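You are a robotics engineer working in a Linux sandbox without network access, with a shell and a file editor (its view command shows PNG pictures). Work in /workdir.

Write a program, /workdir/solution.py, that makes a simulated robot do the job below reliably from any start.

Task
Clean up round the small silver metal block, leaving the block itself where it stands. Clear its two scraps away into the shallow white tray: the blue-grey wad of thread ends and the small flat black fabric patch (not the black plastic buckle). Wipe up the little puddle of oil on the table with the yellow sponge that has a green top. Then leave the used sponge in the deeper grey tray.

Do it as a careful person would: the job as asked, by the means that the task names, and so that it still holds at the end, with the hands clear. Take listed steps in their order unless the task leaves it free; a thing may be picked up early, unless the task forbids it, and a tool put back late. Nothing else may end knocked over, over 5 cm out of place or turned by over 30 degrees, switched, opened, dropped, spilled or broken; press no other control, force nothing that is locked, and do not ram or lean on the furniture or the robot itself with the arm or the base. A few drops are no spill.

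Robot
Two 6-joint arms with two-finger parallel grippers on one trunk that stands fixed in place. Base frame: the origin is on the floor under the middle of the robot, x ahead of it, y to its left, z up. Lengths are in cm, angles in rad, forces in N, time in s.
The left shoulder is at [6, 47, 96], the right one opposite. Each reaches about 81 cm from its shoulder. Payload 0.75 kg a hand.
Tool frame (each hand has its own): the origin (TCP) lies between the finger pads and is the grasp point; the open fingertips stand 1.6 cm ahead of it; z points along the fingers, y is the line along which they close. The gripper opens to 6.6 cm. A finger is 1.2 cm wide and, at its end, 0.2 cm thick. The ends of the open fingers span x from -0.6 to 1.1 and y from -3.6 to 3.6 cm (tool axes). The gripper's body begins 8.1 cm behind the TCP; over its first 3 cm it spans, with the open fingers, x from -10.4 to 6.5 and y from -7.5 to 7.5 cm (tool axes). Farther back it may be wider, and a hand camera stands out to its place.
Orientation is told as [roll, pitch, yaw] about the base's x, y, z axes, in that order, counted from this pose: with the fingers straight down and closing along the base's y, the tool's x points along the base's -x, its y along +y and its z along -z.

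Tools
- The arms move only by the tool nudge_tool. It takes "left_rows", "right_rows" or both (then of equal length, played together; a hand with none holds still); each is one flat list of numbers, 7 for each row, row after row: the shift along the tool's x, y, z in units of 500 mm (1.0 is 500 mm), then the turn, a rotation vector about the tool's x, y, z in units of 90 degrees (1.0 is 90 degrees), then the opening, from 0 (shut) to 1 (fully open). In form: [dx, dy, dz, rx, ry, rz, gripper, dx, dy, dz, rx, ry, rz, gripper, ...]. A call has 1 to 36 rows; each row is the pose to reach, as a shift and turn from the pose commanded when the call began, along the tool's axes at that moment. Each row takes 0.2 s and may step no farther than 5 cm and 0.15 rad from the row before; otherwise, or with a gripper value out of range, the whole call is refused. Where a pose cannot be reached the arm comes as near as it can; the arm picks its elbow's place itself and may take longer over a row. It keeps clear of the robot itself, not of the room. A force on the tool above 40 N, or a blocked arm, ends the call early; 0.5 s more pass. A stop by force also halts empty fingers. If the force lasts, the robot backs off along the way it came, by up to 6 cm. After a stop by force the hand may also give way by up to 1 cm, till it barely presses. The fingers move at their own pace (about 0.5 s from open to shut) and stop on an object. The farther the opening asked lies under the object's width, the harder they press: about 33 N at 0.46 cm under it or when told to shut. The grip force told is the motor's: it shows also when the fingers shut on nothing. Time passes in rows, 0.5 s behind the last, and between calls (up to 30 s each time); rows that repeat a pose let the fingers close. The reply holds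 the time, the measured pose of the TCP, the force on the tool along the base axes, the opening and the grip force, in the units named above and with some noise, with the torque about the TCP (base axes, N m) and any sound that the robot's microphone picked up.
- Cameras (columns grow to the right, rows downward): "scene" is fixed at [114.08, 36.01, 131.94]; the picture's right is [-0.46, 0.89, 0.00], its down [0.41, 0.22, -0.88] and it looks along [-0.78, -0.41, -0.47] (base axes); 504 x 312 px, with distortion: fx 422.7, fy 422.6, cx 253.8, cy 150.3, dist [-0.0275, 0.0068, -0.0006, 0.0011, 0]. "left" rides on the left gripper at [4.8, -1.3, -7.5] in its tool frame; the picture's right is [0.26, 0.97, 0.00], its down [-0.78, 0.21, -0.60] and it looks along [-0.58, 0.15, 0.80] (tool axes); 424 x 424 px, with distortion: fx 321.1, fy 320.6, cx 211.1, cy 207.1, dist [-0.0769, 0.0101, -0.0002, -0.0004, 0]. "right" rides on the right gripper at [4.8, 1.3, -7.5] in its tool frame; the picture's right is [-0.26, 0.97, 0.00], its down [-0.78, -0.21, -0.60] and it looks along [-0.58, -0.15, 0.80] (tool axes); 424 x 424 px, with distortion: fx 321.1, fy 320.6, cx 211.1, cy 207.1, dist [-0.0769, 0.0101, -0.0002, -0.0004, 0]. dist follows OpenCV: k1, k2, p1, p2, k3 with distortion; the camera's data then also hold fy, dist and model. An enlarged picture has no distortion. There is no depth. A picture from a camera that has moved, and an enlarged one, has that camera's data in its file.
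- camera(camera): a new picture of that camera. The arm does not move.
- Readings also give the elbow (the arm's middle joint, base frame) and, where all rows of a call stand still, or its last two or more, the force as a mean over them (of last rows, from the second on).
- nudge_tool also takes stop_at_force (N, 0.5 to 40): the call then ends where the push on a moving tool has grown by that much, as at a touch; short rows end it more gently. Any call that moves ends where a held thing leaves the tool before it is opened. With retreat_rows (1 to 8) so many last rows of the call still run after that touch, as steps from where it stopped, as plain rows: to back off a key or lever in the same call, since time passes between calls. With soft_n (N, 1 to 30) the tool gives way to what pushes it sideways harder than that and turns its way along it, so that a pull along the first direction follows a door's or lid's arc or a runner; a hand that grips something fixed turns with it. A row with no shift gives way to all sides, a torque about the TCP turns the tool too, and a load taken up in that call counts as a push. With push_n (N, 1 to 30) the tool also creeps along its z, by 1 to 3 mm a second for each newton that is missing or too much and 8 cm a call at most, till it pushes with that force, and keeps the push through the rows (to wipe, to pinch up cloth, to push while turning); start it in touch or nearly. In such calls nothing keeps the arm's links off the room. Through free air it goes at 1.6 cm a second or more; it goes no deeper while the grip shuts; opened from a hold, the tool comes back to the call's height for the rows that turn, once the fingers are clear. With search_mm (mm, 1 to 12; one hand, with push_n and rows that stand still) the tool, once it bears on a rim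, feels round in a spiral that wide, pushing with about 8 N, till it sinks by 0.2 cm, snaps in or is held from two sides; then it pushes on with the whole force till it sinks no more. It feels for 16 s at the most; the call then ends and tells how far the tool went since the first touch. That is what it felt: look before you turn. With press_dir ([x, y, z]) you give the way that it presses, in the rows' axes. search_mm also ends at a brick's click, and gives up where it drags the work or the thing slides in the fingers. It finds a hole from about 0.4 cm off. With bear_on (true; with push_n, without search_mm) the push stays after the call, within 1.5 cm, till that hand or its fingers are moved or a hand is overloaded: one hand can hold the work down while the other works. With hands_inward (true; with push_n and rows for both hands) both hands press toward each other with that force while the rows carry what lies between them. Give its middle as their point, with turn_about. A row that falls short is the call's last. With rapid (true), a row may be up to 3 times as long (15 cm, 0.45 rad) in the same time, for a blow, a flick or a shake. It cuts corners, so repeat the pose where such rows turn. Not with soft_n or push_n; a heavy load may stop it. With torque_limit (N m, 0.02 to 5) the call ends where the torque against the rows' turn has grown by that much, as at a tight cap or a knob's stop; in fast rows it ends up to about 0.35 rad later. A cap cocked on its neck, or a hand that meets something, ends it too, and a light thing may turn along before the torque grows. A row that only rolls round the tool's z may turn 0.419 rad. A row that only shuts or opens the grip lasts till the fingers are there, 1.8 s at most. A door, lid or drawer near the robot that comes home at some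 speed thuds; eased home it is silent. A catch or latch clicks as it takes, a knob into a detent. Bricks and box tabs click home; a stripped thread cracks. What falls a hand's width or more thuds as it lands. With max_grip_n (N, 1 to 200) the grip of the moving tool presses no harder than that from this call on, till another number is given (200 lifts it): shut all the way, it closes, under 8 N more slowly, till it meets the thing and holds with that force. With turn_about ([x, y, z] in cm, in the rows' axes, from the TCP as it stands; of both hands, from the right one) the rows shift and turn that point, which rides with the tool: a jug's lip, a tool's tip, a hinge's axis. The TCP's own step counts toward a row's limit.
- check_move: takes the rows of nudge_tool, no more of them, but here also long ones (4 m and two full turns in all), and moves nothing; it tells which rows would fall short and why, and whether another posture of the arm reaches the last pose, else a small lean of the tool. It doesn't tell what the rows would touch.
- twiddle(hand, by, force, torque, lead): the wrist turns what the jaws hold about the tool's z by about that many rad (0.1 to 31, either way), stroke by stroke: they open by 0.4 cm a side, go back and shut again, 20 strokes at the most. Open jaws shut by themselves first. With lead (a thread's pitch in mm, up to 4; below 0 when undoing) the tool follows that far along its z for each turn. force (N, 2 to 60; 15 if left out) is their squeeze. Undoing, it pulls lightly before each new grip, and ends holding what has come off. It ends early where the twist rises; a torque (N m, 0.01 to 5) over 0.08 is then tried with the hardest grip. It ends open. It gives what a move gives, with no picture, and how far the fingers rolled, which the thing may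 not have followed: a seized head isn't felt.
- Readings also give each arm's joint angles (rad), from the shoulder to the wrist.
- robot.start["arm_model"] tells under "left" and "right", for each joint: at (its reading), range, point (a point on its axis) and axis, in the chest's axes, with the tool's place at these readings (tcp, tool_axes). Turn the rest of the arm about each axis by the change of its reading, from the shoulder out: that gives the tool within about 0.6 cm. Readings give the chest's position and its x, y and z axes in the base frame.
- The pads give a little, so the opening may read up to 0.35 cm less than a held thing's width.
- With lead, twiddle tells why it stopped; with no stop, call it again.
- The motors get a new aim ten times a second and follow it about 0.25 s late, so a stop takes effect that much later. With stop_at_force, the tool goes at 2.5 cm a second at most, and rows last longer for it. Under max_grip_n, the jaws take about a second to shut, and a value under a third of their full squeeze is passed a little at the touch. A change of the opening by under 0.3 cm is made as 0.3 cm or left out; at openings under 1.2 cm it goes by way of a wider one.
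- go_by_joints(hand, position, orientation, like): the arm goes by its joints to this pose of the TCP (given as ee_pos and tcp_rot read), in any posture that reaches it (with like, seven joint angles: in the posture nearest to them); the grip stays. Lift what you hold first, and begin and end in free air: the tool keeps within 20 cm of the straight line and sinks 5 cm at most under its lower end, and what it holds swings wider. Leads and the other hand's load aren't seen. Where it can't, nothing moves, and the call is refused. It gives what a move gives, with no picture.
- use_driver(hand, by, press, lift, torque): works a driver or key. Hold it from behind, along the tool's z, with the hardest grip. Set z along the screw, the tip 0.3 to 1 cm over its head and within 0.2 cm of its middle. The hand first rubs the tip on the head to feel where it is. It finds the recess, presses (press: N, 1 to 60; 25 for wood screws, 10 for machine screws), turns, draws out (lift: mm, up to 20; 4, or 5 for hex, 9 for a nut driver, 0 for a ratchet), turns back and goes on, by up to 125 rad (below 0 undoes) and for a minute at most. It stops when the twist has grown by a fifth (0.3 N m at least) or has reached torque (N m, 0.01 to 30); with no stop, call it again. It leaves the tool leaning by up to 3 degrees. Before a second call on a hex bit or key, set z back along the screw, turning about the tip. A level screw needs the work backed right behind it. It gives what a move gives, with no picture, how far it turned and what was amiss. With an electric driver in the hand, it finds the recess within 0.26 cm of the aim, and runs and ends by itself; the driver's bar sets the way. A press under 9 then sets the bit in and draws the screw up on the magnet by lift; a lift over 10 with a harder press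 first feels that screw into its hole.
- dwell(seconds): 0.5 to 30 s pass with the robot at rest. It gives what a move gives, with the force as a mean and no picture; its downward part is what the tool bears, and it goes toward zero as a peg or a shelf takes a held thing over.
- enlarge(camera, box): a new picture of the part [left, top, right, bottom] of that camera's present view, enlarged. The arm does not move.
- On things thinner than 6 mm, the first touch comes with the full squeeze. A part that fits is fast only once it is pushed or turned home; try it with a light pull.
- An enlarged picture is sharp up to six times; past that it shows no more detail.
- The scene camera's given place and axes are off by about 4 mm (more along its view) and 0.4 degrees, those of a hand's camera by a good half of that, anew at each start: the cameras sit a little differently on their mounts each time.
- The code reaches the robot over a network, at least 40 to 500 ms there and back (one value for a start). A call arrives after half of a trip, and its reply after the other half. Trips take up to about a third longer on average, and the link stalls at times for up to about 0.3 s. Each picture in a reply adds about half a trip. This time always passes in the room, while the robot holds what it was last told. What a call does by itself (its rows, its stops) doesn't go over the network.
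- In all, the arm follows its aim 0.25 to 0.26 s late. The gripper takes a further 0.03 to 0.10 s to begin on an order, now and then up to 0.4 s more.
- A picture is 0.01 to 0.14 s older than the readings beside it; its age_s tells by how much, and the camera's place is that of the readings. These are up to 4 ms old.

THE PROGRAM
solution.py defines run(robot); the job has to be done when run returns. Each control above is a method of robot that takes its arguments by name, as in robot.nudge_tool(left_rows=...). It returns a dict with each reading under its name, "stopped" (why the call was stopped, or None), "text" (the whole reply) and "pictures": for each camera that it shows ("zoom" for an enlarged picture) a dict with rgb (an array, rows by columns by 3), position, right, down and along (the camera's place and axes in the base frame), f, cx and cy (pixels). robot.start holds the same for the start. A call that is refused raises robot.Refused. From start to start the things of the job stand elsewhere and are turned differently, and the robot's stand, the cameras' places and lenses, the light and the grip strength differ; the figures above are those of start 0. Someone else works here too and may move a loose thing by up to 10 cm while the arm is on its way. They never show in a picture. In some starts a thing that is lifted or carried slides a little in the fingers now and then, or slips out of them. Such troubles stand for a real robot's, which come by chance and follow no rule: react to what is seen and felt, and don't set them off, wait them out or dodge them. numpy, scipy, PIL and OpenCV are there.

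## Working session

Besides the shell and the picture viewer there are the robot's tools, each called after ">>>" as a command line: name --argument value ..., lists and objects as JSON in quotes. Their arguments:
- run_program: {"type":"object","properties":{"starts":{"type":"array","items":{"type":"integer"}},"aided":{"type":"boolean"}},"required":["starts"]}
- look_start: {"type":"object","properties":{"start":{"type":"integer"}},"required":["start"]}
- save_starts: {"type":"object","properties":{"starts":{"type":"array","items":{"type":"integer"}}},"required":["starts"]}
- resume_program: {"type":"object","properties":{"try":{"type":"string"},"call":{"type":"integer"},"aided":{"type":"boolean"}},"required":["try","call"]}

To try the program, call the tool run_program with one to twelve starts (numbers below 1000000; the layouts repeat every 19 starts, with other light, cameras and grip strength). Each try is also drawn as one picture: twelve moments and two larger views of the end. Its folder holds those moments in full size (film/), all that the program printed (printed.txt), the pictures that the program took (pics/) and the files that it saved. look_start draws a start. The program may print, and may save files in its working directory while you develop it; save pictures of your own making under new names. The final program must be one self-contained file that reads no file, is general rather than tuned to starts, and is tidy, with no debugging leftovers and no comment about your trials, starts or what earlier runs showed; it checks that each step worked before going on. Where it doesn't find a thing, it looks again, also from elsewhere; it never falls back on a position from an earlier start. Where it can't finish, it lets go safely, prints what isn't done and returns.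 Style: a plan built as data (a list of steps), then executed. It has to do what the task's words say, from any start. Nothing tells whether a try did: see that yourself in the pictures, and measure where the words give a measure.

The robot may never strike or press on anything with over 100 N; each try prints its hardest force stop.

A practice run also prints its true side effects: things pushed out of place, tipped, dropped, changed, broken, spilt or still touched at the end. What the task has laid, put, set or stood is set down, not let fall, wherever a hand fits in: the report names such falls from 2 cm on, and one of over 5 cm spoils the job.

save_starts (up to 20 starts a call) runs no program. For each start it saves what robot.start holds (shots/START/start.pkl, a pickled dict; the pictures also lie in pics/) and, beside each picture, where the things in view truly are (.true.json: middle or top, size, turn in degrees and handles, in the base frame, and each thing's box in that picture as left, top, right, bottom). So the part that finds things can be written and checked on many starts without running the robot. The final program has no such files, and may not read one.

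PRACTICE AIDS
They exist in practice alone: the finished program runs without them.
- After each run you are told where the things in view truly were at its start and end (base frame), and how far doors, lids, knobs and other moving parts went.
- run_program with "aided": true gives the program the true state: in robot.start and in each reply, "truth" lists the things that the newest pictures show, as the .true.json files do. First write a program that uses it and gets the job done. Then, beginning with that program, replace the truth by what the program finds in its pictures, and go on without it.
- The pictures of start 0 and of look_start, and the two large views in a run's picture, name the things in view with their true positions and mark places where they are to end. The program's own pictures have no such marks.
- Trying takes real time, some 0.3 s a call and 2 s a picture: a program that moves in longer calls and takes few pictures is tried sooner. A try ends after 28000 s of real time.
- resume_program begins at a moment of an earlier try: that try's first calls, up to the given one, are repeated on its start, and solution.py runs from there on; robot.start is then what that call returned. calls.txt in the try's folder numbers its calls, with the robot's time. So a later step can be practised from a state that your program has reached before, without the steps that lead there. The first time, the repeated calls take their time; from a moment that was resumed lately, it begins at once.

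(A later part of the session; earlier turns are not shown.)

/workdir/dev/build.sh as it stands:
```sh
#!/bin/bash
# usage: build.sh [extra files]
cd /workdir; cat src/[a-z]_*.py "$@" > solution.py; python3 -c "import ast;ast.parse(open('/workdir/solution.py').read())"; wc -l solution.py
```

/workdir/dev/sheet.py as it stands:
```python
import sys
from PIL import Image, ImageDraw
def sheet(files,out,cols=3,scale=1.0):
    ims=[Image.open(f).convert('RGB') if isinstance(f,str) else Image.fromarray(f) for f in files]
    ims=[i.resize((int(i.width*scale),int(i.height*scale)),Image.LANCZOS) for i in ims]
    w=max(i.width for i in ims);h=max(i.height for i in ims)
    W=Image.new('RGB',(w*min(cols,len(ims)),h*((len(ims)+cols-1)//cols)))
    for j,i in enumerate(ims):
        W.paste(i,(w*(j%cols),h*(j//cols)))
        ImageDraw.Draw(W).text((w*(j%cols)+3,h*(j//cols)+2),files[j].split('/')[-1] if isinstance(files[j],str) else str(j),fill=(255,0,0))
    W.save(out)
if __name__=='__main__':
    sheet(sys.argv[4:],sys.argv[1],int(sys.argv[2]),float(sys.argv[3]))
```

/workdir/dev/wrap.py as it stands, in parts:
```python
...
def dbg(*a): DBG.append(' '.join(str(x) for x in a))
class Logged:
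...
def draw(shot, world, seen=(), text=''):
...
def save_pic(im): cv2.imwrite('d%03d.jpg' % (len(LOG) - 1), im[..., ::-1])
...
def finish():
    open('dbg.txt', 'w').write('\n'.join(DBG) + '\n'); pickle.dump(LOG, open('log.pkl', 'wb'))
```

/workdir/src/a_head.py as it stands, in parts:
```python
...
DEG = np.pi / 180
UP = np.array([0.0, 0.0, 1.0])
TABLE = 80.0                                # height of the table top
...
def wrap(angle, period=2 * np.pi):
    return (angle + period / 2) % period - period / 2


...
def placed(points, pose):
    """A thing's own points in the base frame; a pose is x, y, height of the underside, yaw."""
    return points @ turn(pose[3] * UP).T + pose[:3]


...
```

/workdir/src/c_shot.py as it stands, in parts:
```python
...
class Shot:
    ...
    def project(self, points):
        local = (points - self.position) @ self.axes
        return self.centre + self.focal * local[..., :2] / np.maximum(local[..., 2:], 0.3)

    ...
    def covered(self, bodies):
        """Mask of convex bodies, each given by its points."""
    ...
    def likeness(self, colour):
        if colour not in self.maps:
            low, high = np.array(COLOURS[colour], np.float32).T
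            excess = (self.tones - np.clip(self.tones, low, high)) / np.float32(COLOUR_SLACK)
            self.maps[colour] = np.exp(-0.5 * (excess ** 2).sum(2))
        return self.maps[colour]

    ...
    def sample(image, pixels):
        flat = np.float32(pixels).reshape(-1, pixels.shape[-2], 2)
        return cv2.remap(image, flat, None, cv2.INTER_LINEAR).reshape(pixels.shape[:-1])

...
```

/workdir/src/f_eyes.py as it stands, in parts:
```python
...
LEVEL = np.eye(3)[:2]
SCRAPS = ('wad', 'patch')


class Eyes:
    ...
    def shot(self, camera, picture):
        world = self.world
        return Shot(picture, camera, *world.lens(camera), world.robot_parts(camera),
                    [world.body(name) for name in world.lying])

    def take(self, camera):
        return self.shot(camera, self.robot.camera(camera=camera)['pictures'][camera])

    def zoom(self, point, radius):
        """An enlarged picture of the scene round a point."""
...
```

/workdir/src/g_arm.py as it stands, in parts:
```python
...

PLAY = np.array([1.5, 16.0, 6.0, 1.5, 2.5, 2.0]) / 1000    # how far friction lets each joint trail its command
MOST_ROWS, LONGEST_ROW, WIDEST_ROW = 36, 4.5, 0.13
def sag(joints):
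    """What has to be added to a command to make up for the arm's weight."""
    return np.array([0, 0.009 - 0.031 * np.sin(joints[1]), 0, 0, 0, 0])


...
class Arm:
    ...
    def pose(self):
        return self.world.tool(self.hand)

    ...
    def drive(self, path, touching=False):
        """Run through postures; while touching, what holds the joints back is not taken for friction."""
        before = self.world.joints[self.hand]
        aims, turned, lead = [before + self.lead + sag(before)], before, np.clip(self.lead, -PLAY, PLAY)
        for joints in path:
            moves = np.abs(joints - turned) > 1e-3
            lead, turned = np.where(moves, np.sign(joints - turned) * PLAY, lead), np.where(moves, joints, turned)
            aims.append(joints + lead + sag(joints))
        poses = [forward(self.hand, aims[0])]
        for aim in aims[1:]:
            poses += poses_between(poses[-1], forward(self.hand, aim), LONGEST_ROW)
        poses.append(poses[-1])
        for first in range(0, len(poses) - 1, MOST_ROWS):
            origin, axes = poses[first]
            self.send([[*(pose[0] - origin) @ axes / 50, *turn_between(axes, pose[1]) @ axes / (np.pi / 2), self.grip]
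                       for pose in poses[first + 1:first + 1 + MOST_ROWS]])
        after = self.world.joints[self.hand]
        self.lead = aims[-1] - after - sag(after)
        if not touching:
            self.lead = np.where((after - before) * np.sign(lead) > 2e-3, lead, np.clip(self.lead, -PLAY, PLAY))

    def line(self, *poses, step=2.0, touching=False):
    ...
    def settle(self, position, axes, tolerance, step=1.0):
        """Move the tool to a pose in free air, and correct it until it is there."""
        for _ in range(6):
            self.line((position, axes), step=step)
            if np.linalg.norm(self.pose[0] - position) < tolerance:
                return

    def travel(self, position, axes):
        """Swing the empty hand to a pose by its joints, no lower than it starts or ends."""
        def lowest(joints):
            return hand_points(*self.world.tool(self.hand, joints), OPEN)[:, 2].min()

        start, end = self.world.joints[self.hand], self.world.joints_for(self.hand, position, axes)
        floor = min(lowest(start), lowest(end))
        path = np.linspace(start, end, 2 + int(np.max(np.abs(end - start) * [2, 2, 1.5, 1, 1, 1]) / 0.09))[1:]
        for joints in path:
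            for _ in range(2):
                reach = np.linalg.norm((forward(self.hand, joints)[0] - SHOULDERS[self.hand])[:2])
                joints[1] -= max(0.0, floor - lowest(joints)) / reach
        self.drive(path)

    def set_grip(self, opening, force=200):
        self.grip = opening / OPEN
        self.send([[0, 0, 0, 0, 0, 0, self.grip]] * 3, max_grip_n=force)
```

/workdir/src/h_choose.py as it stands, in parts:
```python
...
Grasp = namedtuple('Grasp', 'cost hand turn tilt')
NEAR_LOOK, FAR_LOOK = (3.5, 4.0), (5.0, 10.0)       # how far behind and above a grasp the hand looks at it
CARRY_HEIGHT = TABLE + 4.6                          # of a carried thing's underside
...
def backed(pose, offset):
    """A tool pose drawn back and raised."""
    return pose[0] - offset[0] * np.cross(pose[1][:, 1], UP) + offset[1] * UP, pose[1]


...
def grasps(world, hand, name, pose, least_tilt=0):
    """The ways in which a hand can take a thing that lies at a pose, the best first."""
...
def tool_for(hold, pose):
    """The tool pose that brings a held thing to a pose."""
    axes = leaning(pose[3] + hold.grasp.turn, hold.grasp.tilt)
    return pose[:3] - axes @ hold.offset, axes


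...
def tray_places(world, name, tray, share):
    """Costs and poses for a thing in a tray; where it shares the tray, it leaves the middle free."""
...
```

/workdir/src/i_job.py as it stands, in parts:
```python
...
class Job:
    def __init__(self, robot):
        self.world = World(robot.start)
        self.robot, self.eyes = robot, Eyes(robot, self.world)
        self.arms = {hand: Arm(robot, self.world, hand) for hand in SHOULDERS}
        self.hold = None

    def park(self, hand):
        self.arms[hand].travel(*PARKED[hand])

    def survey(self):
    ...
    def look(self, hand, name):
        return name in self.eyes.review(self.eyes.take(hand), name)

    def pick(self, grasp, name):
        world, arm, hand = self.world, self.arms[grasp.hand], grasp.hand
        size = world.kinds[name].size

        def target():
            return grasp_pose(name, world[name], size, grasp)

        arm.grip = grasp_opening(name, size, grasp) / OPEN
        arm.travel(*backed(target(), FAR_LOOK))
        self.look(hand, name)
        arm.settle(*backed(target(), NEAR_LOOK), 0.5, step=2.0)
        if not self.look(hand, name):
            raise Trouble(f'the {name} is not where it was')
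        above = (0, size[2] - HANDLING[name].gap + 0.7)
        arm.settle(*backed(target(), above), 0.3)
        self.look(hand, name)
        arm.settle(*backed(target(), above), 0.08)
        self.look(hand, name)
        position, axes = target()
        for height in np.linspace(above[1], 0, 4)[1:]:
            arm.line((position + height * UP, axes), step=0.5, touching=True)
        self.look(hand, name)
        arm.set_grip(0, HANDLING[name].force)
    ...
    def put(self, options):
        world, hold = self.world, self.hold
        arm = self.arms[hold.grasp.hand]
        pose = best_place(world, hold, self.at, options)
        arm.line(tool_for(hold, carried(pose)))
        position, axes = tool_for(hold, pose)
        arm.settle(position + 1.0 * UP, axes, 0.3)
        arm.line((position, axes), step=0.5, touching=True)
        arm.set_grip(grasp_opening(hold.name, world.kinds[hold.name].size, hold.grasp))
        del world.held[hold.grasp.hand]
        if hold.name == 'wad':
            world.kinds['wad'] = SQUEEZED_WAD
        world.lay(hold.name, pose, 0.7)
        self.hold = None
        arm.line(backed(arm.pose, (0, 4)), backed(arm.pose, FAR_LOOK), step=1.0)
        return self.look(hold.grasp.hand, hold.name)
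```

View /workdir/pics/a.png

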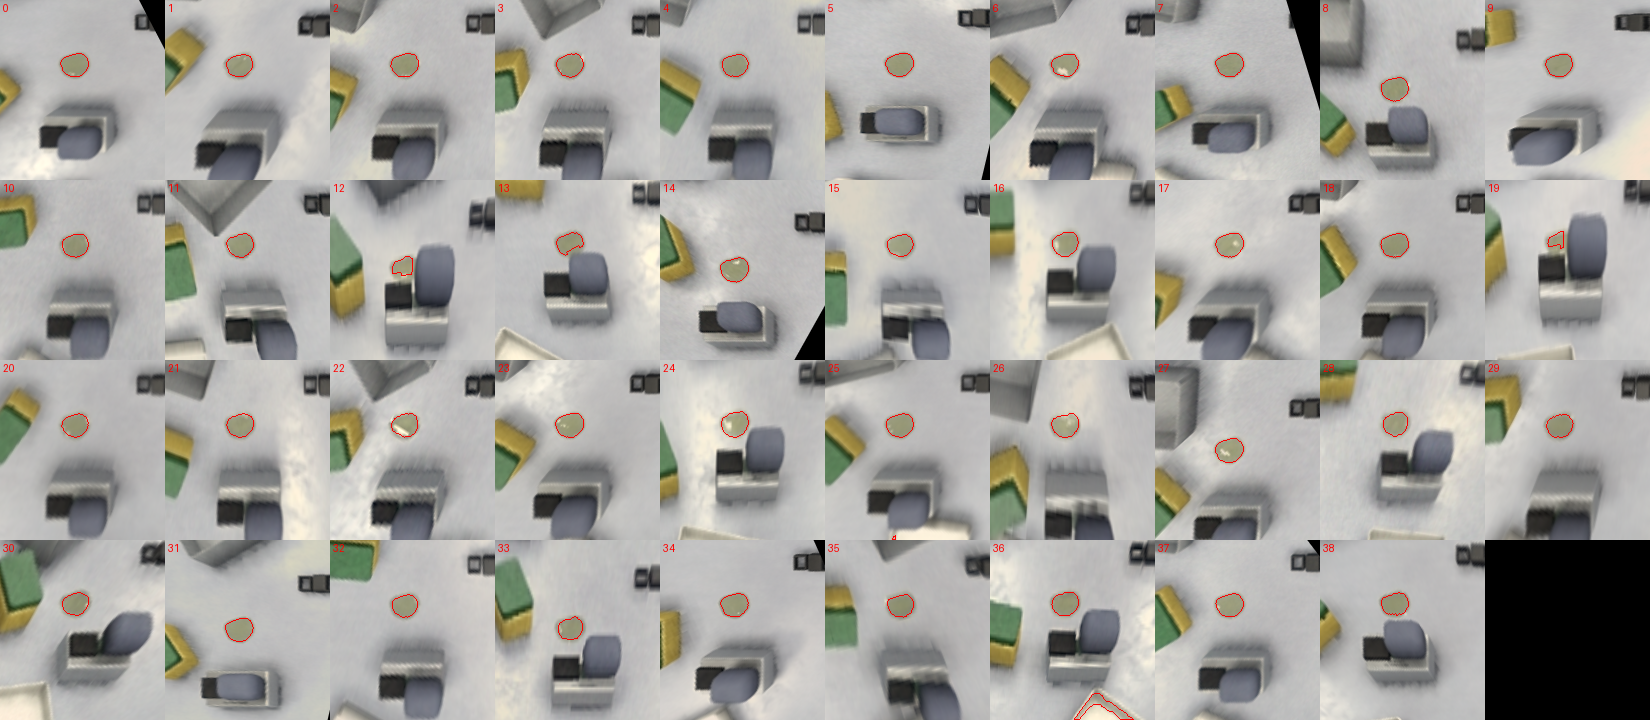

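```bash
cd /workdir && python3 - <<'EOF'
s=open('src/f_eyes.py').read()
s=s.rstrip('\n')+'''

    def oil(self, shot, centre, radius):
        """Points of the largest oily patch of table round a centre, and the share of that area that is in view."""
        line = np.arange(-radius, radius + 0.01, OIL_GRID)
        grid = np.stack(np.meshgrid(centre[0] + line, centre[1] + line, [TABLE]), -1)[:, :, 0]
        things = [placed(self.world.kinds[name].body * [1.1, 1.1, 1.05], self.world[name]) for name in self.world.lying]
        pixels = shot.project(grid)
        in_view = shot.sample(np.float32(1 - (shot.hidden | shot.covered(things))), pixels) > 0.9
        oily = np.uint8(in_view & (shot.sample(shot.likeness('oil'), pixels) > 0.5))
        count, labels = cv2.connectedComponents(cv2.morphologyEx(oily, cv2.MORPH_OPEN, np.ones((2, 2))))
        weights = np.bincount(labels.ravel(), np.minimum(shot.sample(shot.tones[..., 2].copy(), pixels), 0).ravel() ** 4)
        return grid[labels == (1 + np.argmax(weights[1:]) if count > 1 else -1)], in_view.mean()


'''
s=s.replace("SCRAPS = ('wad', 'patch')\n","SCRAPS = ('wad', 'patch')\nOIL_GRID = 0.15\n")
open('src/f_eyes.py','w').write(s)
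s=open('src/g_arm.py').read()
s=s.replace("PLAY = np.array([1.5, 16.0, 6.0, 1.5, 2.5, 2.0])","PLAY = np.array([1.5, 19.0, 7.0, 1.5, 2.5, 2.0])")
s=s.replace("""        aims, turned, lead = [before + self.lead + sag(before)], before, np.clip(self.lead, -PLAY, PLAY)
        for joints in path:
            moves = np.abs(joints - turned) > 1e-3
            lead, turned = np.where(moves, np.sign(joints - turned) * PLAY, lead), np.where(moves, joints, turned)
""","""        aims, turned, lead = [before + self.lead + sag(before)], before, np.clip(self.lead, -2 * PLAY, 2 * PLAY)
        for joints in path:
            way, moves = np.sign(joints - turned), np.abs(joints - turned) > 1.5e-3
            lead, turned = np.where(moves, way * np.maximum(way * lead, PLAY), lead), np.where(moves, joints, turned)
""")
s=s.replace("""            self.lead = np.where((after - before) * np.sign(lead) > 2e-3, lead, np.clip(self.lead, -PLAY, PLAY))
""","""            far = (after - before) * np.sign(lead) > 0.03
            self.lead = np.where(far, np.sign(lead) * PLAY, np.clip(self.lead, -1.5 * PLAY, 1.5 * PLAY))
""")
s=s.replace('''    def travel(self''','''    def centre(self, position, axes, tolerance):
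        """Correct the tool's place along the line on which the fingers close, and nothing else."""
        for _ in range(5):
            miss = (position - self.pose[0]) @ axes[:, 1]
            if abs(miss) < tolerance:
                return
            self.line((self.pose[0] + miss * axes[:, 1], self.pose[1]))

    def lower(self, position, axes, tolerance=0.15):
        """Bring the tool straight down to a pose; returns how far above it the tool was held up."""
        for _ in range(8):
            height = self.pose[0][2] - position[2]
            if height < tolerance:
                break
            self.line((position + max(0.0, height - 1.2) * UP, axes), step=0.5, touching=True)
            if height - (self.pose[0][2] - position[2]) < 0.2 * min(height, 1.2) and self.lead[1] > 1.7 * PLAY[1]:
                break
        return self.pose[0][2] - position[2]

    def travel(self''')
open('src/g_arm.py','w').write(s)
s=open('src/h_choose.py').read()
s=s.replace("(3.5, 4.0), (5.0, 10.0)","(5.5, 4.0), (11.0, 9.0)")
open('src/h_choose.py','w').write(s)
s=open('src/i_job.py').read()
s=s[:s.index("        arm.settle(*backed(target(), above), 0.3)")]+'''        arm.settle(*backed(target(), above), 0.5)
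        self.look(hand, name)
        position, axes = target()
        position = position + self.bias * axes[:, 1]
        arm.centre(position, axes, 0.07)
        arm.lower(position, axes)
'''+s[s.index("        self.look(hand, name)\n        arm.set_grip(0"):]
s=s.replace("        self.hold = None\n\n    def park","        self.hold = None\n        self.bias = 0\n\n    def park")
s=s.replace("""        arm.settle(position + 1.0 * UP, axes, 0.3)
        arm.line((position, axes), step=0.5, touching=True)
""","""        arm.line((position + 1.2 * UP, axes), step=1.0)
        arm.lower(position, axes, 0.3)
""")
open('src/i_job.py','w').write(s)
s=open('dev/wrap.py').read()
s+='''
def tru(r, name):
    return [{k: v for k, v in t.items() if k not in ('size', 'name')} for t in getattr(r, 'truth', []) if name in t['name'] and 'centre' in t]
'''
open('dev/wrap.py','w').write(s)
EOF
cat > dev/x2.py <<'EOF'
def run(robot):
    import traceback
    r = Logged(robot); j = Job(r); w = j.world; e = j.eyes
    def oil(tag):
        s = e.zoom(c, 13); p, v = e.oil(s, c, 6); save_pic(draw(s, w)); dbg(tag, 'OIL', len(p) * OIL_GRID ** 2, p.mean(0) if len(p) else '', v, tru(r, 'sponge'))
    try:
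        j.survey(); j.park('right')
        c = w['block'][:3]; p, v = e.oil(e.take('scene'), c, 22); c = p.mean(0); oil('first')
        G = grasps(w, 'left', 'sponge', w['sponge'], 45); dbg('GRASP', G[0])
        j.pick(G[0], 'sponge'); oil('picked'); a = j.arms['left']; hold = j.hold
        yaw = j.at[3] + wrap(-20 * DEG - j.at[3] - hold.grasp.turn)
        at = lambda x, y, z: tool_for(hold, np.array([c[0] + x, c[1] + y, TABLE + z, yaw]))
        for depth, n in ((0.0, 1), (-0.4, 1), (-0.8, 1), (-0.8, 3)):
            a.line(at(-3, 0.5, 3.5)); a.lower(*at(-3, 0.5, depth)); oil('down')
            for k in range(n):
                a.line(at(2.5, 0, depth), step=1.0, touching=True); oil('fwd')
                if n > 1: a.line(at(-3, 0.5, depth), step=1.0, touching=True)
            a.line(backed(a.pose, (0, 3.5)), at(-13, 3, 3.5)); oil('after')
        dbg('PUT', j.put(tray_places(w, 'sponge', 'grey tray', 0))); oil('end')
    except Exception:
        dbg(traceback.format_exc()); print(traceback.format_exc()[-600:])
    finally:
        finish()
EOF
dev/build.sh dev/wrap.py dev/x2.py
```

```text
1128 solution.py
```

>>> run_program --starts '[2]' --aided true

```text
start 2: the program ran to its end; ended at 118 s after 89 calls; force stops 0; side effects: count tray was pushed out of place; picture: runs/007_start2/film.png
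truly, at the start (base frame, cm): wad of thread ends middle [64.8, -9.0, 83.7], turned 0.0 degrees; drip tray top [60.4, -32.1, 80.3], turned 8.0 degrees; hook patch middle [58.5, -9.0, 82.5], turned 0.0 degrees; sponge middle [45.4, -0.8, 81.6]; empty grey tray top [50.0, 22.6, 80.3], turned 162.0 degrees; empty grey tray middle [50.0, 22.6, 81.7], turned 162.0 degrees; silica gel cassette middle [62.0, -9.0, 81.1], turned 0.0 degrees; drip tray middle [60.4, -32.1, 80.9], turned 8.0 degrees
truly, at the end (base frame, cm): wad of thread ends middle [64.8, -9.0, 83.7], turned 0.0 degrees; drip tray top [60.4, -32.1, 80.3], turned 8.0 degrees; hook patch middle [58.5, -9.0, 82.5], turned 0.0 degrees; sponge middle [51.8, 22.2, 83.3]; empty grey tray top [48.7, 35.7, 80.3], turned -176.0 degrees; empty grey tray middle [48.7, 35.7, 81.7], turned -176.0 degrees; buckle middle [76.0, 12.0, 80.5], turned 0.0 degrees; silica gel cassette middle [62.0, -9.0, 81.1], turned 0.0 degrees
truly, parts that move: first tote near latch turns from 0 (shut) to 75 (open) degrees: -0 at the start, -0 to -0 on the way, -0 at the end; second tote near latch turns from 0 (shut) to 75 (open) degrees: -0 at the start, -0 to -0 on the way, -0 at the end
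~~~^^^^^^^^^^^^^^^^^^^^^^^^^^^^^^^^^^^^^^^^^^
  File "solution.py", line 1045, in put
    arm.line(backed(arm.pose, (0, 4)), backed(arm.pose, FAR_LOOK), step=1.0)
    ~~~~~~~~^^^^^^^^^^^^^^^^^^^^^^^^^^^^^^^^^^^^^^^^^^^^^^^^^^^^^^^^^^^^^^^^
  File "solution.py", line 1098, in line
    def line(s, *p, **k): s.goal = p[-1]; return oline(s, *p, **k)
                                                 ~~~~~^^^^^^^^^^^^
  File "solution.py", line 803, in line
    raise Trouble(f'the {self.hand} arm cannot follow a straight way there')
<run_path>.Trouble: the left arm cannot follow a straight way there
```

```bash
cd /workdir && cut -c1-290 runs/007_start2/dbg.txt | sed -n 7,110p; python3 dev/sheet.py pics/a.png 5 0.72 $(ls runs/007_start2/d*.jpg | tail -n +7)
```

```text
6 look left spong 0.46/1.00/0.4 x2 | grey  0.42/0.93/0.5 x5
7 look right block 0.33/0.53/0.8 | white 0.40/0.78/0.7 x4 | wad 0.78/0.84/1.0 x4 | patch 0.60/0.78/1.0 x4
8 t12 r 12 [ 24.07 -28.97 107.76]    F [7.6, 10.2, 5.5] w 6.61 0.0 st 0.00  
first OIL 23.287499999999998 [60.36  3.84 80.  ] 1.0 [{'centre': [45.4, -0.8, 81.6], 'corners': [[42.3, 3.6, 80.3], [40.1, -2.0, 80.3], [48.5, -5.2, 82.9], [50.7, 0.4, 80.3]], 'top_z': 83.2}]
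GRASP Grasp(cost=np.float64(0.08219784241277353), hand='left', turn=3.141592653589793, tilt=0.7853981633974483)
11 t16 l 14 [35.16  3.74 91.65]    F [6.4, -16.8, -4.6] w 6.61 0.1 st 0.00  
12 look left block 0.24/0.55/0.6 | wad 0.64/1.00/1.0 x10 | patch 0.55/0.79/0.9 x4 | spong 0.73/0.99/0.8 x1 rel change [-0.4  -1.16  0.03]
13 t18 l 5 [40.29  1.41 87.12] err [ 0.01 -0.15  0.22] 0.4 F [-8.4, 14.9, 3.9] w 6.61 0.1 st 0.20  
14 look left block 0.34/0.63/0.5 x3 | wad 0.54/1.00/1.0 x6 | patch 0.59/0.78/1.0 x2 | spong 0.79/0.99/0.8 x2 rel change [-0.09 -0.15  0.15]
15 t20 l 7 [45.47 -0.69 86.01] err [-0.05 -0.16  0.21] 0.6 F [-10.3, 17.6, 2.4] w 6.61 0.0 st 0.20  
16 look left wad 0.56/1.00/1.0 x4 | patch 0.55/0.78/1.0 x2 | spong 0.48/1.00/0.2 rel change [ 0.06 -0.01 -0.02]
17 t21 l 2 [45.52 -0.57 85.97] err [ 0.04 -0.04 -0.06] 0.3 F [6.8, -13.5, -5.6] w 6.61 0.2 st 0.20  
18 t23 l 4 [45.61 -0.55 84.85] err [ 0.08 -0.    0.08] 0.1 F [-10.2, 18.8, 3.6] w 6.61 0.1 st 0.21  
19 t24 l 4 [45.6  -0.6  84.01] err [ 0.07 -0.05  0.36] 0.5 F [1.2, -3.7, 5.6] w 6.61 0.1 st 0.24  
20 t25 l 4 [45.43 -0.74 83.07] err [-0.09 -0.19  0.18] 0.6 F [-1.6, 0.0, 7.8] w 6.61 0.1 st 0.28  
21 t26 l 2 [45.47 -0.73 82.97] err [-0.06 -0.18  0.08] 0.4 F [0.7, -1.7, 7.0] w 6.61 0.2 st 0.28  
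22 look left wad 0.28/0.82/1.0 x20 | patch 0.30/0.74/1.0 x70 x43 rel change [ 0.1  -0.13  0.08]
23 t30 l 3 [45.34 -0.63 82.77]    F [-2.9, 3.6, 6.8] w 3.12 11.7 st 0.28 {'max_grip_n': 16} 
24 t32 l 7 [45.46 -0.42 87.01] err [ 0.12  0.22 -0.38] 0.6 F [0.4, 0.5, -9.3] w 2.01 10.6 st 0.10  
picked OIL 23.377499999999998 [60.57  3.39 80.  ] 1.0 [{'centre': [45.4, -1.1, 85.2], 'corners': [[42.1, 3.1, 86.2], [40.9, -2.9, 83.5], [47.9, -5.4, 84.6], [50.3, 0.4, 86.8]], 'top_z': 88.8}]
27 t34 l 8 [56.97  4.12 86.89] err [ 0.12 -0.11  0.6 ] 0.7 F [-17.1, 16.4, 2.2] w 1.75 13.5 st 0.32  
28 t36 l 4 [56.91  4.33 85.62] err [ 0.05  0.1  -0.07] 0.5 F [1.6, -2.2, 5.0] w 1.75 13.7 st 0.31  
29 t38 l 4 [56.99  4.16 84.66] err [ 0.13 -0.07  0.24] 0.5 F [2.7, -2.8, 6.5] w 1.71 14.0 st 0.38  
30 t39 l 4 [57.12  4.28 84.14] err [0.26 0.05 0.68] 0.9 F [3.2, -3.1, 9.1] w 1.71 13.6 st 0.41  
31 t41 l 4 [57.17  4.42 83.52] err [0.31 0.19 0.58] 0.7 F [-3.8, 6.9, 11.7] w 1.71 14.5 st 0.42  
32 t42 l 3 [57.17  4.38 83.28] err [0.31 0.15 0.49] 0.8 F [-5.2, 10.5, 13.1] w 1.71 14.1 st 0.44  
33 t43 l 3 [57.18  4.41 83.16] err [0.32 0.18 0.37] 0.6 F [-3.6, 8.0, 15.2] w 1.71 13.5 st 0.44  
34 t44 l 3 [57.2   4.44 83.15] err [0.34 0.21 0.36] 0.6 F [-1.9, 6.1, 13.1] w 1.71 14.2 st 0.44  
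down OIL 3.0375 [63.27  3.67 80.  ] 0.5305593659503125 [{'centre': [57.1, 3.7, 82.1], 'corners': [[53.8, 7.8, 82.7], [52.6, 1.5, 81.7], [59.7, -0.5, 82.1], [61.8, 5.6, 83.1]], 'top_z': 85.3}]
36 t46 l 7 [62.17  3.18 83.19] err [-0.19 -0.55  0.4 ] 0.7 F [-21.6, 19.5, 10.2] w 1.71 13.8 st 0.54  
fwd OIL 0.0  0.3843926230757507 [{'centre': [61.6, 2.2, 82.0], 'corners': [[58.7, 6.5, 82.7], [56.6, 1.1, 80.4], [63.5, -1.9, 81.4], [66.9, 3.5, 81.8]], 'top_z': 84.9}]
38 t49 l 12 [47.02  6.76 85.67] err [ 0.16  0.03 -0.63] 0.7 F [10.8, -15.7, -8.9] w 1.71 14.0 st 0.49  
after OIL 6.795 [61.95  4.6  80.  ] 1.0 [{'centre': [46.8, 6.1, 83.8], 'corners': [[43.5, 10.2, 84.9], [42.4, 4.1, 82.5], [49.5, 1.9, 83.0], [51.6, 7.8, 85.3]], 'top_z': 87.3}]
40 t52 l 7 [56.78  4.08 86.88] err [-0.07 -0.15  0.59] 0.3 F [-16.9, 17.2, 1.8] w 1.71 14.3 st 0.30  
41 t53 l 4 [56.78  4.18 85.67] err [-0.08 -0.05 -0.02] 0.1 F [0.7, -1.6, 5.7] w 1.71 14.1 st 0.34  
42 t54 l 4 [57.    4.21 84.7 ] err [ 0.14 -0.02  0.24] 0.3 F [0.1, -0.2, 7.4] w 1.71 13.9 st 0.39  
43 t56 l 4 [57.12  4.32 84.14] err [0.26 0.09 0.63] 1.1 F [2.0, -3.7, 9.5] w 1.71 14.2 st 0.45  
44 t57 l 4 [57.22  4.29 83.65] err [0.36 0.06 0.71] 0.8 F [-11.1, 13.5, 10.4] w 1.67 13.6 st 0.44  
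45 t58 l 4 [57.25  4.2  83.28] err [ 0.39 -0.03  0.83] 1.1 F [3.4, -2.4, 12.0] w 1.67 13.3 st 0.47  
46 t60 l 3 [57.23  4.29 83.08] err [0.38 0.06 0.69] 1.0 F [-2.0, 5.0, 13.7] w 1.67 13.7 st 0.48  
47 t61 l 3 [57.23  4.37 83.05] err [0.37 0.14 0.66] 1.0 F [1.9, 1.5, 12.3] w 1.67 13.3 st 0.47  
down OIL 1.7774999999999999 [63.36  4.14 80.  ] 0.5217192501143119 [{'centre': [57.0, 3.6, 82.0], 'corners': [[53.8, 7.9, 82.4], [52.5, 1.5, 81.9], [59.6, -0.5, 82.2], [61.8, 5.6, 82.8]], 'top_z': 85.1}]
49 t63 l 7 [62.17  2.99 83.11] err [-0.19 -0.74  0.72] 1.2 F [-21.7, 19.6, 11.7] w 1.67 13.7 st 0.51  
fwd OIL 0.0  0.39231824417009603 [{'centre': [61.5, 2.0, 81.9], 'corners': [[58.7, 6.5, 82.6], [56.5, 1.0, 80.4], [63.3, -2.1, 81.5], [66.8, 3.3, 81.5]], 'top_z': 84.8}]
51 t66 l 12 [46.63  6.66 85.64] err [-0.23 -0.07 -0.65] 0.2 F [12.3, -15.6, -8.5] w 1.63 14.0 st 0.52  
after OIL 6.5249999999999995 [61.94  4.63 80.  ] 1.0 [{'centre': [46.4, 6.0, 83.7], 'corners': [[43.1, 10.1, 84.9], [41.8, 4.1, 82.4], [49.0, 1.9, 82.7], [51.3, 7.5, 85.2]], 'top_z': 87.1}]
53 t68 l 7 [56.86  4.2  86.82] err [-0.   -0.03  0.53] 0.4 F [-16.2, 17.8, 2.7] w 1.63 13.9 st 0.33  
54 t70 l 4 [56.98  4.21 85.82] err [ 0.12 -0.02  0.2 ] 0.3 F [-10.2, 9.7, 4.9] w 1.63 14.0 st 0.35  
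55 t71 l 4 [57.    4.32 84.83] err [0.14 0.09 0.2 ] 0.3 F [-4.4, 4.9, 7.2] w 1.63 14.6 st 0.37  
56 t72 l 4 [57.07  4.32 84.27] err [0.21 0.09 0.64] 0.5 F [-3.0, 3.9, 8.5] w 1.63 14.0 st 0.41  
57 t74 l 4 [57.2   4.35 83.71] err [0.35 0.12 0.64] 0.7 F [1.7, -1.6, 10.6] w 1.63 14.4 st 0.46  
58 t75 l 4 [57.25  4.5  83.12] err [0.39 0.27 0.61] 0.4 F [-12.0, 14.6, 13.7] w 1.63 14.1 st 0.46  
59 t77 l 4 [57.51  4.53 82.99] err [0.66 0.3  1.  ] 0.8 F [-4.4, 6.8, 16.8] w 1.63 14.1 st 0.47  
down OIL 1.3275 [63.47  4.06 80.  ] 0.48666361835086114 [{'centre': [57.2, 3.9, 81.9], 'corners': [[54.0, 8.1, 82.5], [52.6, 1.8, 82.1], [59.6, -0.3, 82.1], [62.0, 5.7, 82.6]], 'top_z': 84.9}]
61 t79 l 7 [62.57  3.   83.07] err [ 0.21 -0.73  1.08] 1.3 F [-23.5, 19.9, 12.8] w 1.63 14.0 st 0.56  
fwd OIL 0.0  0.39033683889650966 [{'centre': [61.8, 2.1, 81.9], 'corners': [[59.1, 6.6, 82.6], [56.7, 1.2, 80.5], [63.3, -2.0, 81.4], [67.1, 3.2, 81.3]], 'top_z': 84.8}]
63 t82 l 13 [47.11  6.86 85.93] err [ 0.25  0.12 -0.37] 0.6 F [11.8, -15.3, -6.5] w 1.63 13.3 st 0.51  
after OIL 5.1525 [62.02  4.77 80.  ] 1.0 [{'centre': [46.8, 6.3, 84.0], 'corners': [[43.5, 10.4, 85.2], [42.3, 4.3, 82.7], [49.4, 2.1, 83.0], [51.7, 7.8, 85.4]], 'top_z': 87.4}]
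65 t84 l 7 [56.65  4.14 86.86] err [-0.21 -0.09  0.56] 0.5 F [-15.6, 18.0, 2.2] w 1.63 13.6 st 0.33  
66 t86 l 4 [56.95  4.21 85.6 ] err [ 0.09 -0.02 -0.05] 0.2 F [-10.5, 10.8, 5.2] w 1.63 13.7 st 0.35  
67 t87 l 4 [57.06  4.31 84.65] err [0.2  0.08 0.25] 0.2 F [-8.0, 9.3, 8.3] w 1.63 13.6 st 0.38  
68 t88 l 4 [57.16  4.15 84.16] err [ 0.3  -0.08  0.71] 0.5 F [0.3, -1.1, 8.2] w 1.63 14.0 st 0.43  
69 t90 l 4 [57.25  4.25 83.74] err [0.39 0.01 0.77] 0.7 F [0.3, 0.8, 12.1] w 1.63 13.9 st 0.46  
70 t91 l 4 [57.35  4.3  83.3 ] err [0.49 0.07 0.76] 0.9 F [-4.9, 8.4, 13.9] w 1.63 13.8 st 0.48  
71 t93 l 4 [57.47  4.5  82.96] err [0.61 0.27 0.86] 0.8 F [-10.4, 15.8, 15.3] w 1.63 13.7 st 0.49  
72 t94 l 4 [57.51  4.52 82.93] err [0.66 0.29 0.93] 0.8 F [-10.3, 15.2, 17.0] w 1.63 14.0 st 0.48  
down OIL 0.945 [63.47  4.25 80.  ] 0.48041457094955037 [{'centre': [57.2, 3.9, 81.9], 'corners': [[54.0, 8.1, 82.4], [52.6, 1.8, 82.1], [59.6, -0.3, 82.1], [62.1, 5.7, 82.6]], 'top_z': 84.9}]
74 t96 l 6 [62.58  2.98 83.05] err [ 0.22 -0.75  1.06] 1.1 F [-22.9, 19.6, 12.8] w 1.63 14.1 st 0.57  
fwd OIL 0.0  0.39155616521871667 [{'centre': [61.8, 2.1, 81.9], 'corners': [[59.1, 6.6, 82.6], [56.7, 1.2, 80.5], [64.4, -1.5, 82.7], [67.1, 3.2, 81.2]], 'top_z': 84.8}]
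76 t98 l 7 [57.75  4.44 83.49] err [0.9  0.21 1.5 ] 1.8 F [18.0, -17.6, -0.9] w 1.56 14.2 st 0.52  
77 t100 l 6 [62.52  3.06 83.47] err [ 0.17 -0.67  1.48] 1.2 F [-22.7, 20.0, 9.7] w 1.56 14.2 st 0.55  
fwd OIL 0.0  0.423411065386374 [{'centre': [61.9, 2.1, 82.1], 'corners': [[58.9, 6.6, 82.4], [57.0, 1.0, 80.4], [64.1, -2.0, 81.4], [67.2, 3.5, 82.1]], 'top_z': 84.8}]
79 t102 l 7 [57.65  4.34 83.48] err [0.79 0.11 1.49] 1.9 F [17.0, -15.2, -0.3] w 1.56 13.6 st 0.51  
80 t104 l 6 [62.47  3.08 83.45] err [ 0.11 -0.65  1.45] 1.5 F [-22.6, 19.7, 8.6] w 1.56 14.4 st 0.51  
fwd OIL 0.0  0.4192958390489255 [{'centre': [61.9, 2.2, 82.1], 'corners': [[58.9, 6.7, 82.3], [56.9, 1.1, 80.4], [64.0, -2.0, 81.5], [67.2, 3.5, 82.1]], 'top_z': 84.8}]
82 t106 l 7 [57.73  4.35 83.51] err [0.87 0.12 1.52] 1.9 F [18.5, -16.0, -0.8] w 1.56 14.1 st 0.51  
83 t108 l 9 [46.95  6.68 85.94] err [ 0.09 -0.05 -0.36] 0.6 F [12.1, -13.9, -8.2] w 1.56 13.8 st 0.51  
after OIL 5.04 [62.    4.78 80.  ] 1.0 [{'centre': [46.8, 6.1, 83.9], 'corners': [[43.5, 10.4, 84.8], [42.2, 4.3, 82.5], [49.2, 1.8, 83.3], [51.6, 7.6, 85.5]], 'top_z': 87.5}]
85 t113 l 19 [50.35 22.1  87.82] err [ 0.01 -0.11  0.42] 1.1 F [-17.5, 17.6, 1.5] w 1.56 13.7 st 0.04  
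86 t114 l 5 [50.31 22.18 85.04] err [-0.02 -0.03  0.75] 0.7 F [-10.0, 5.2, 10.6] w 1.56 14.7 st 0.04  
87 t116 l 4 [50.4  22.62 83.78] err [ 0.06  0.41 -0.06] 0.9 F [-14.3, 14.8, 11.0] w 1.56 13.5 st 0.03  
88 t117 l 3 [50.49 22.58 83.36] err [0.15 0.37 0.28] 0.5 F [-11.2, 11.4, 14.5] w 1.56 14.4 st 0.03  
89 t118 l 3 [50.3  22.32 82.32]    F [2.4, -3.1, 4.6] w 6.61 0.0 st 0.04 {'max_grip_n': 200} 
Traceback (most recent call last):
  File "solution.py", line 1124, in run
    dbg('PUT', j.put(tray_places(w, 'sponge', 'grey tray', 0))); oil('end')
               ~~~~~^^^^^^^^^^^^^^^^^^^^^^^^^^^^^^^^^^^^^^^^^^
  File "solution.py", line 1045, in put
    arm.line(backed(arm.pose, (0, 4)), backed(arm.pose, FAR_LOOK), step=1.0)
    ~~~~~~~~^^^^^^^^^^^^^^^^^^^^^^^^^^^^^^^^^^^^^^^^^^^^^^^^^^^^^^^^^^^^^^^^
  File "solution.py", line 1098, in line
    def line(s, *p, **k): s.goal = p[-1]; return oline(s, *p, **k)
                                                 ~~~~~^^^^^^^^^^^^
  File "solution.py", line 803, in line
    raise Trouble(f'the {self.hand} arm cannot follow a straight way there')
<run_path>.Trouble: the left arm cannot follow a straight way there
```

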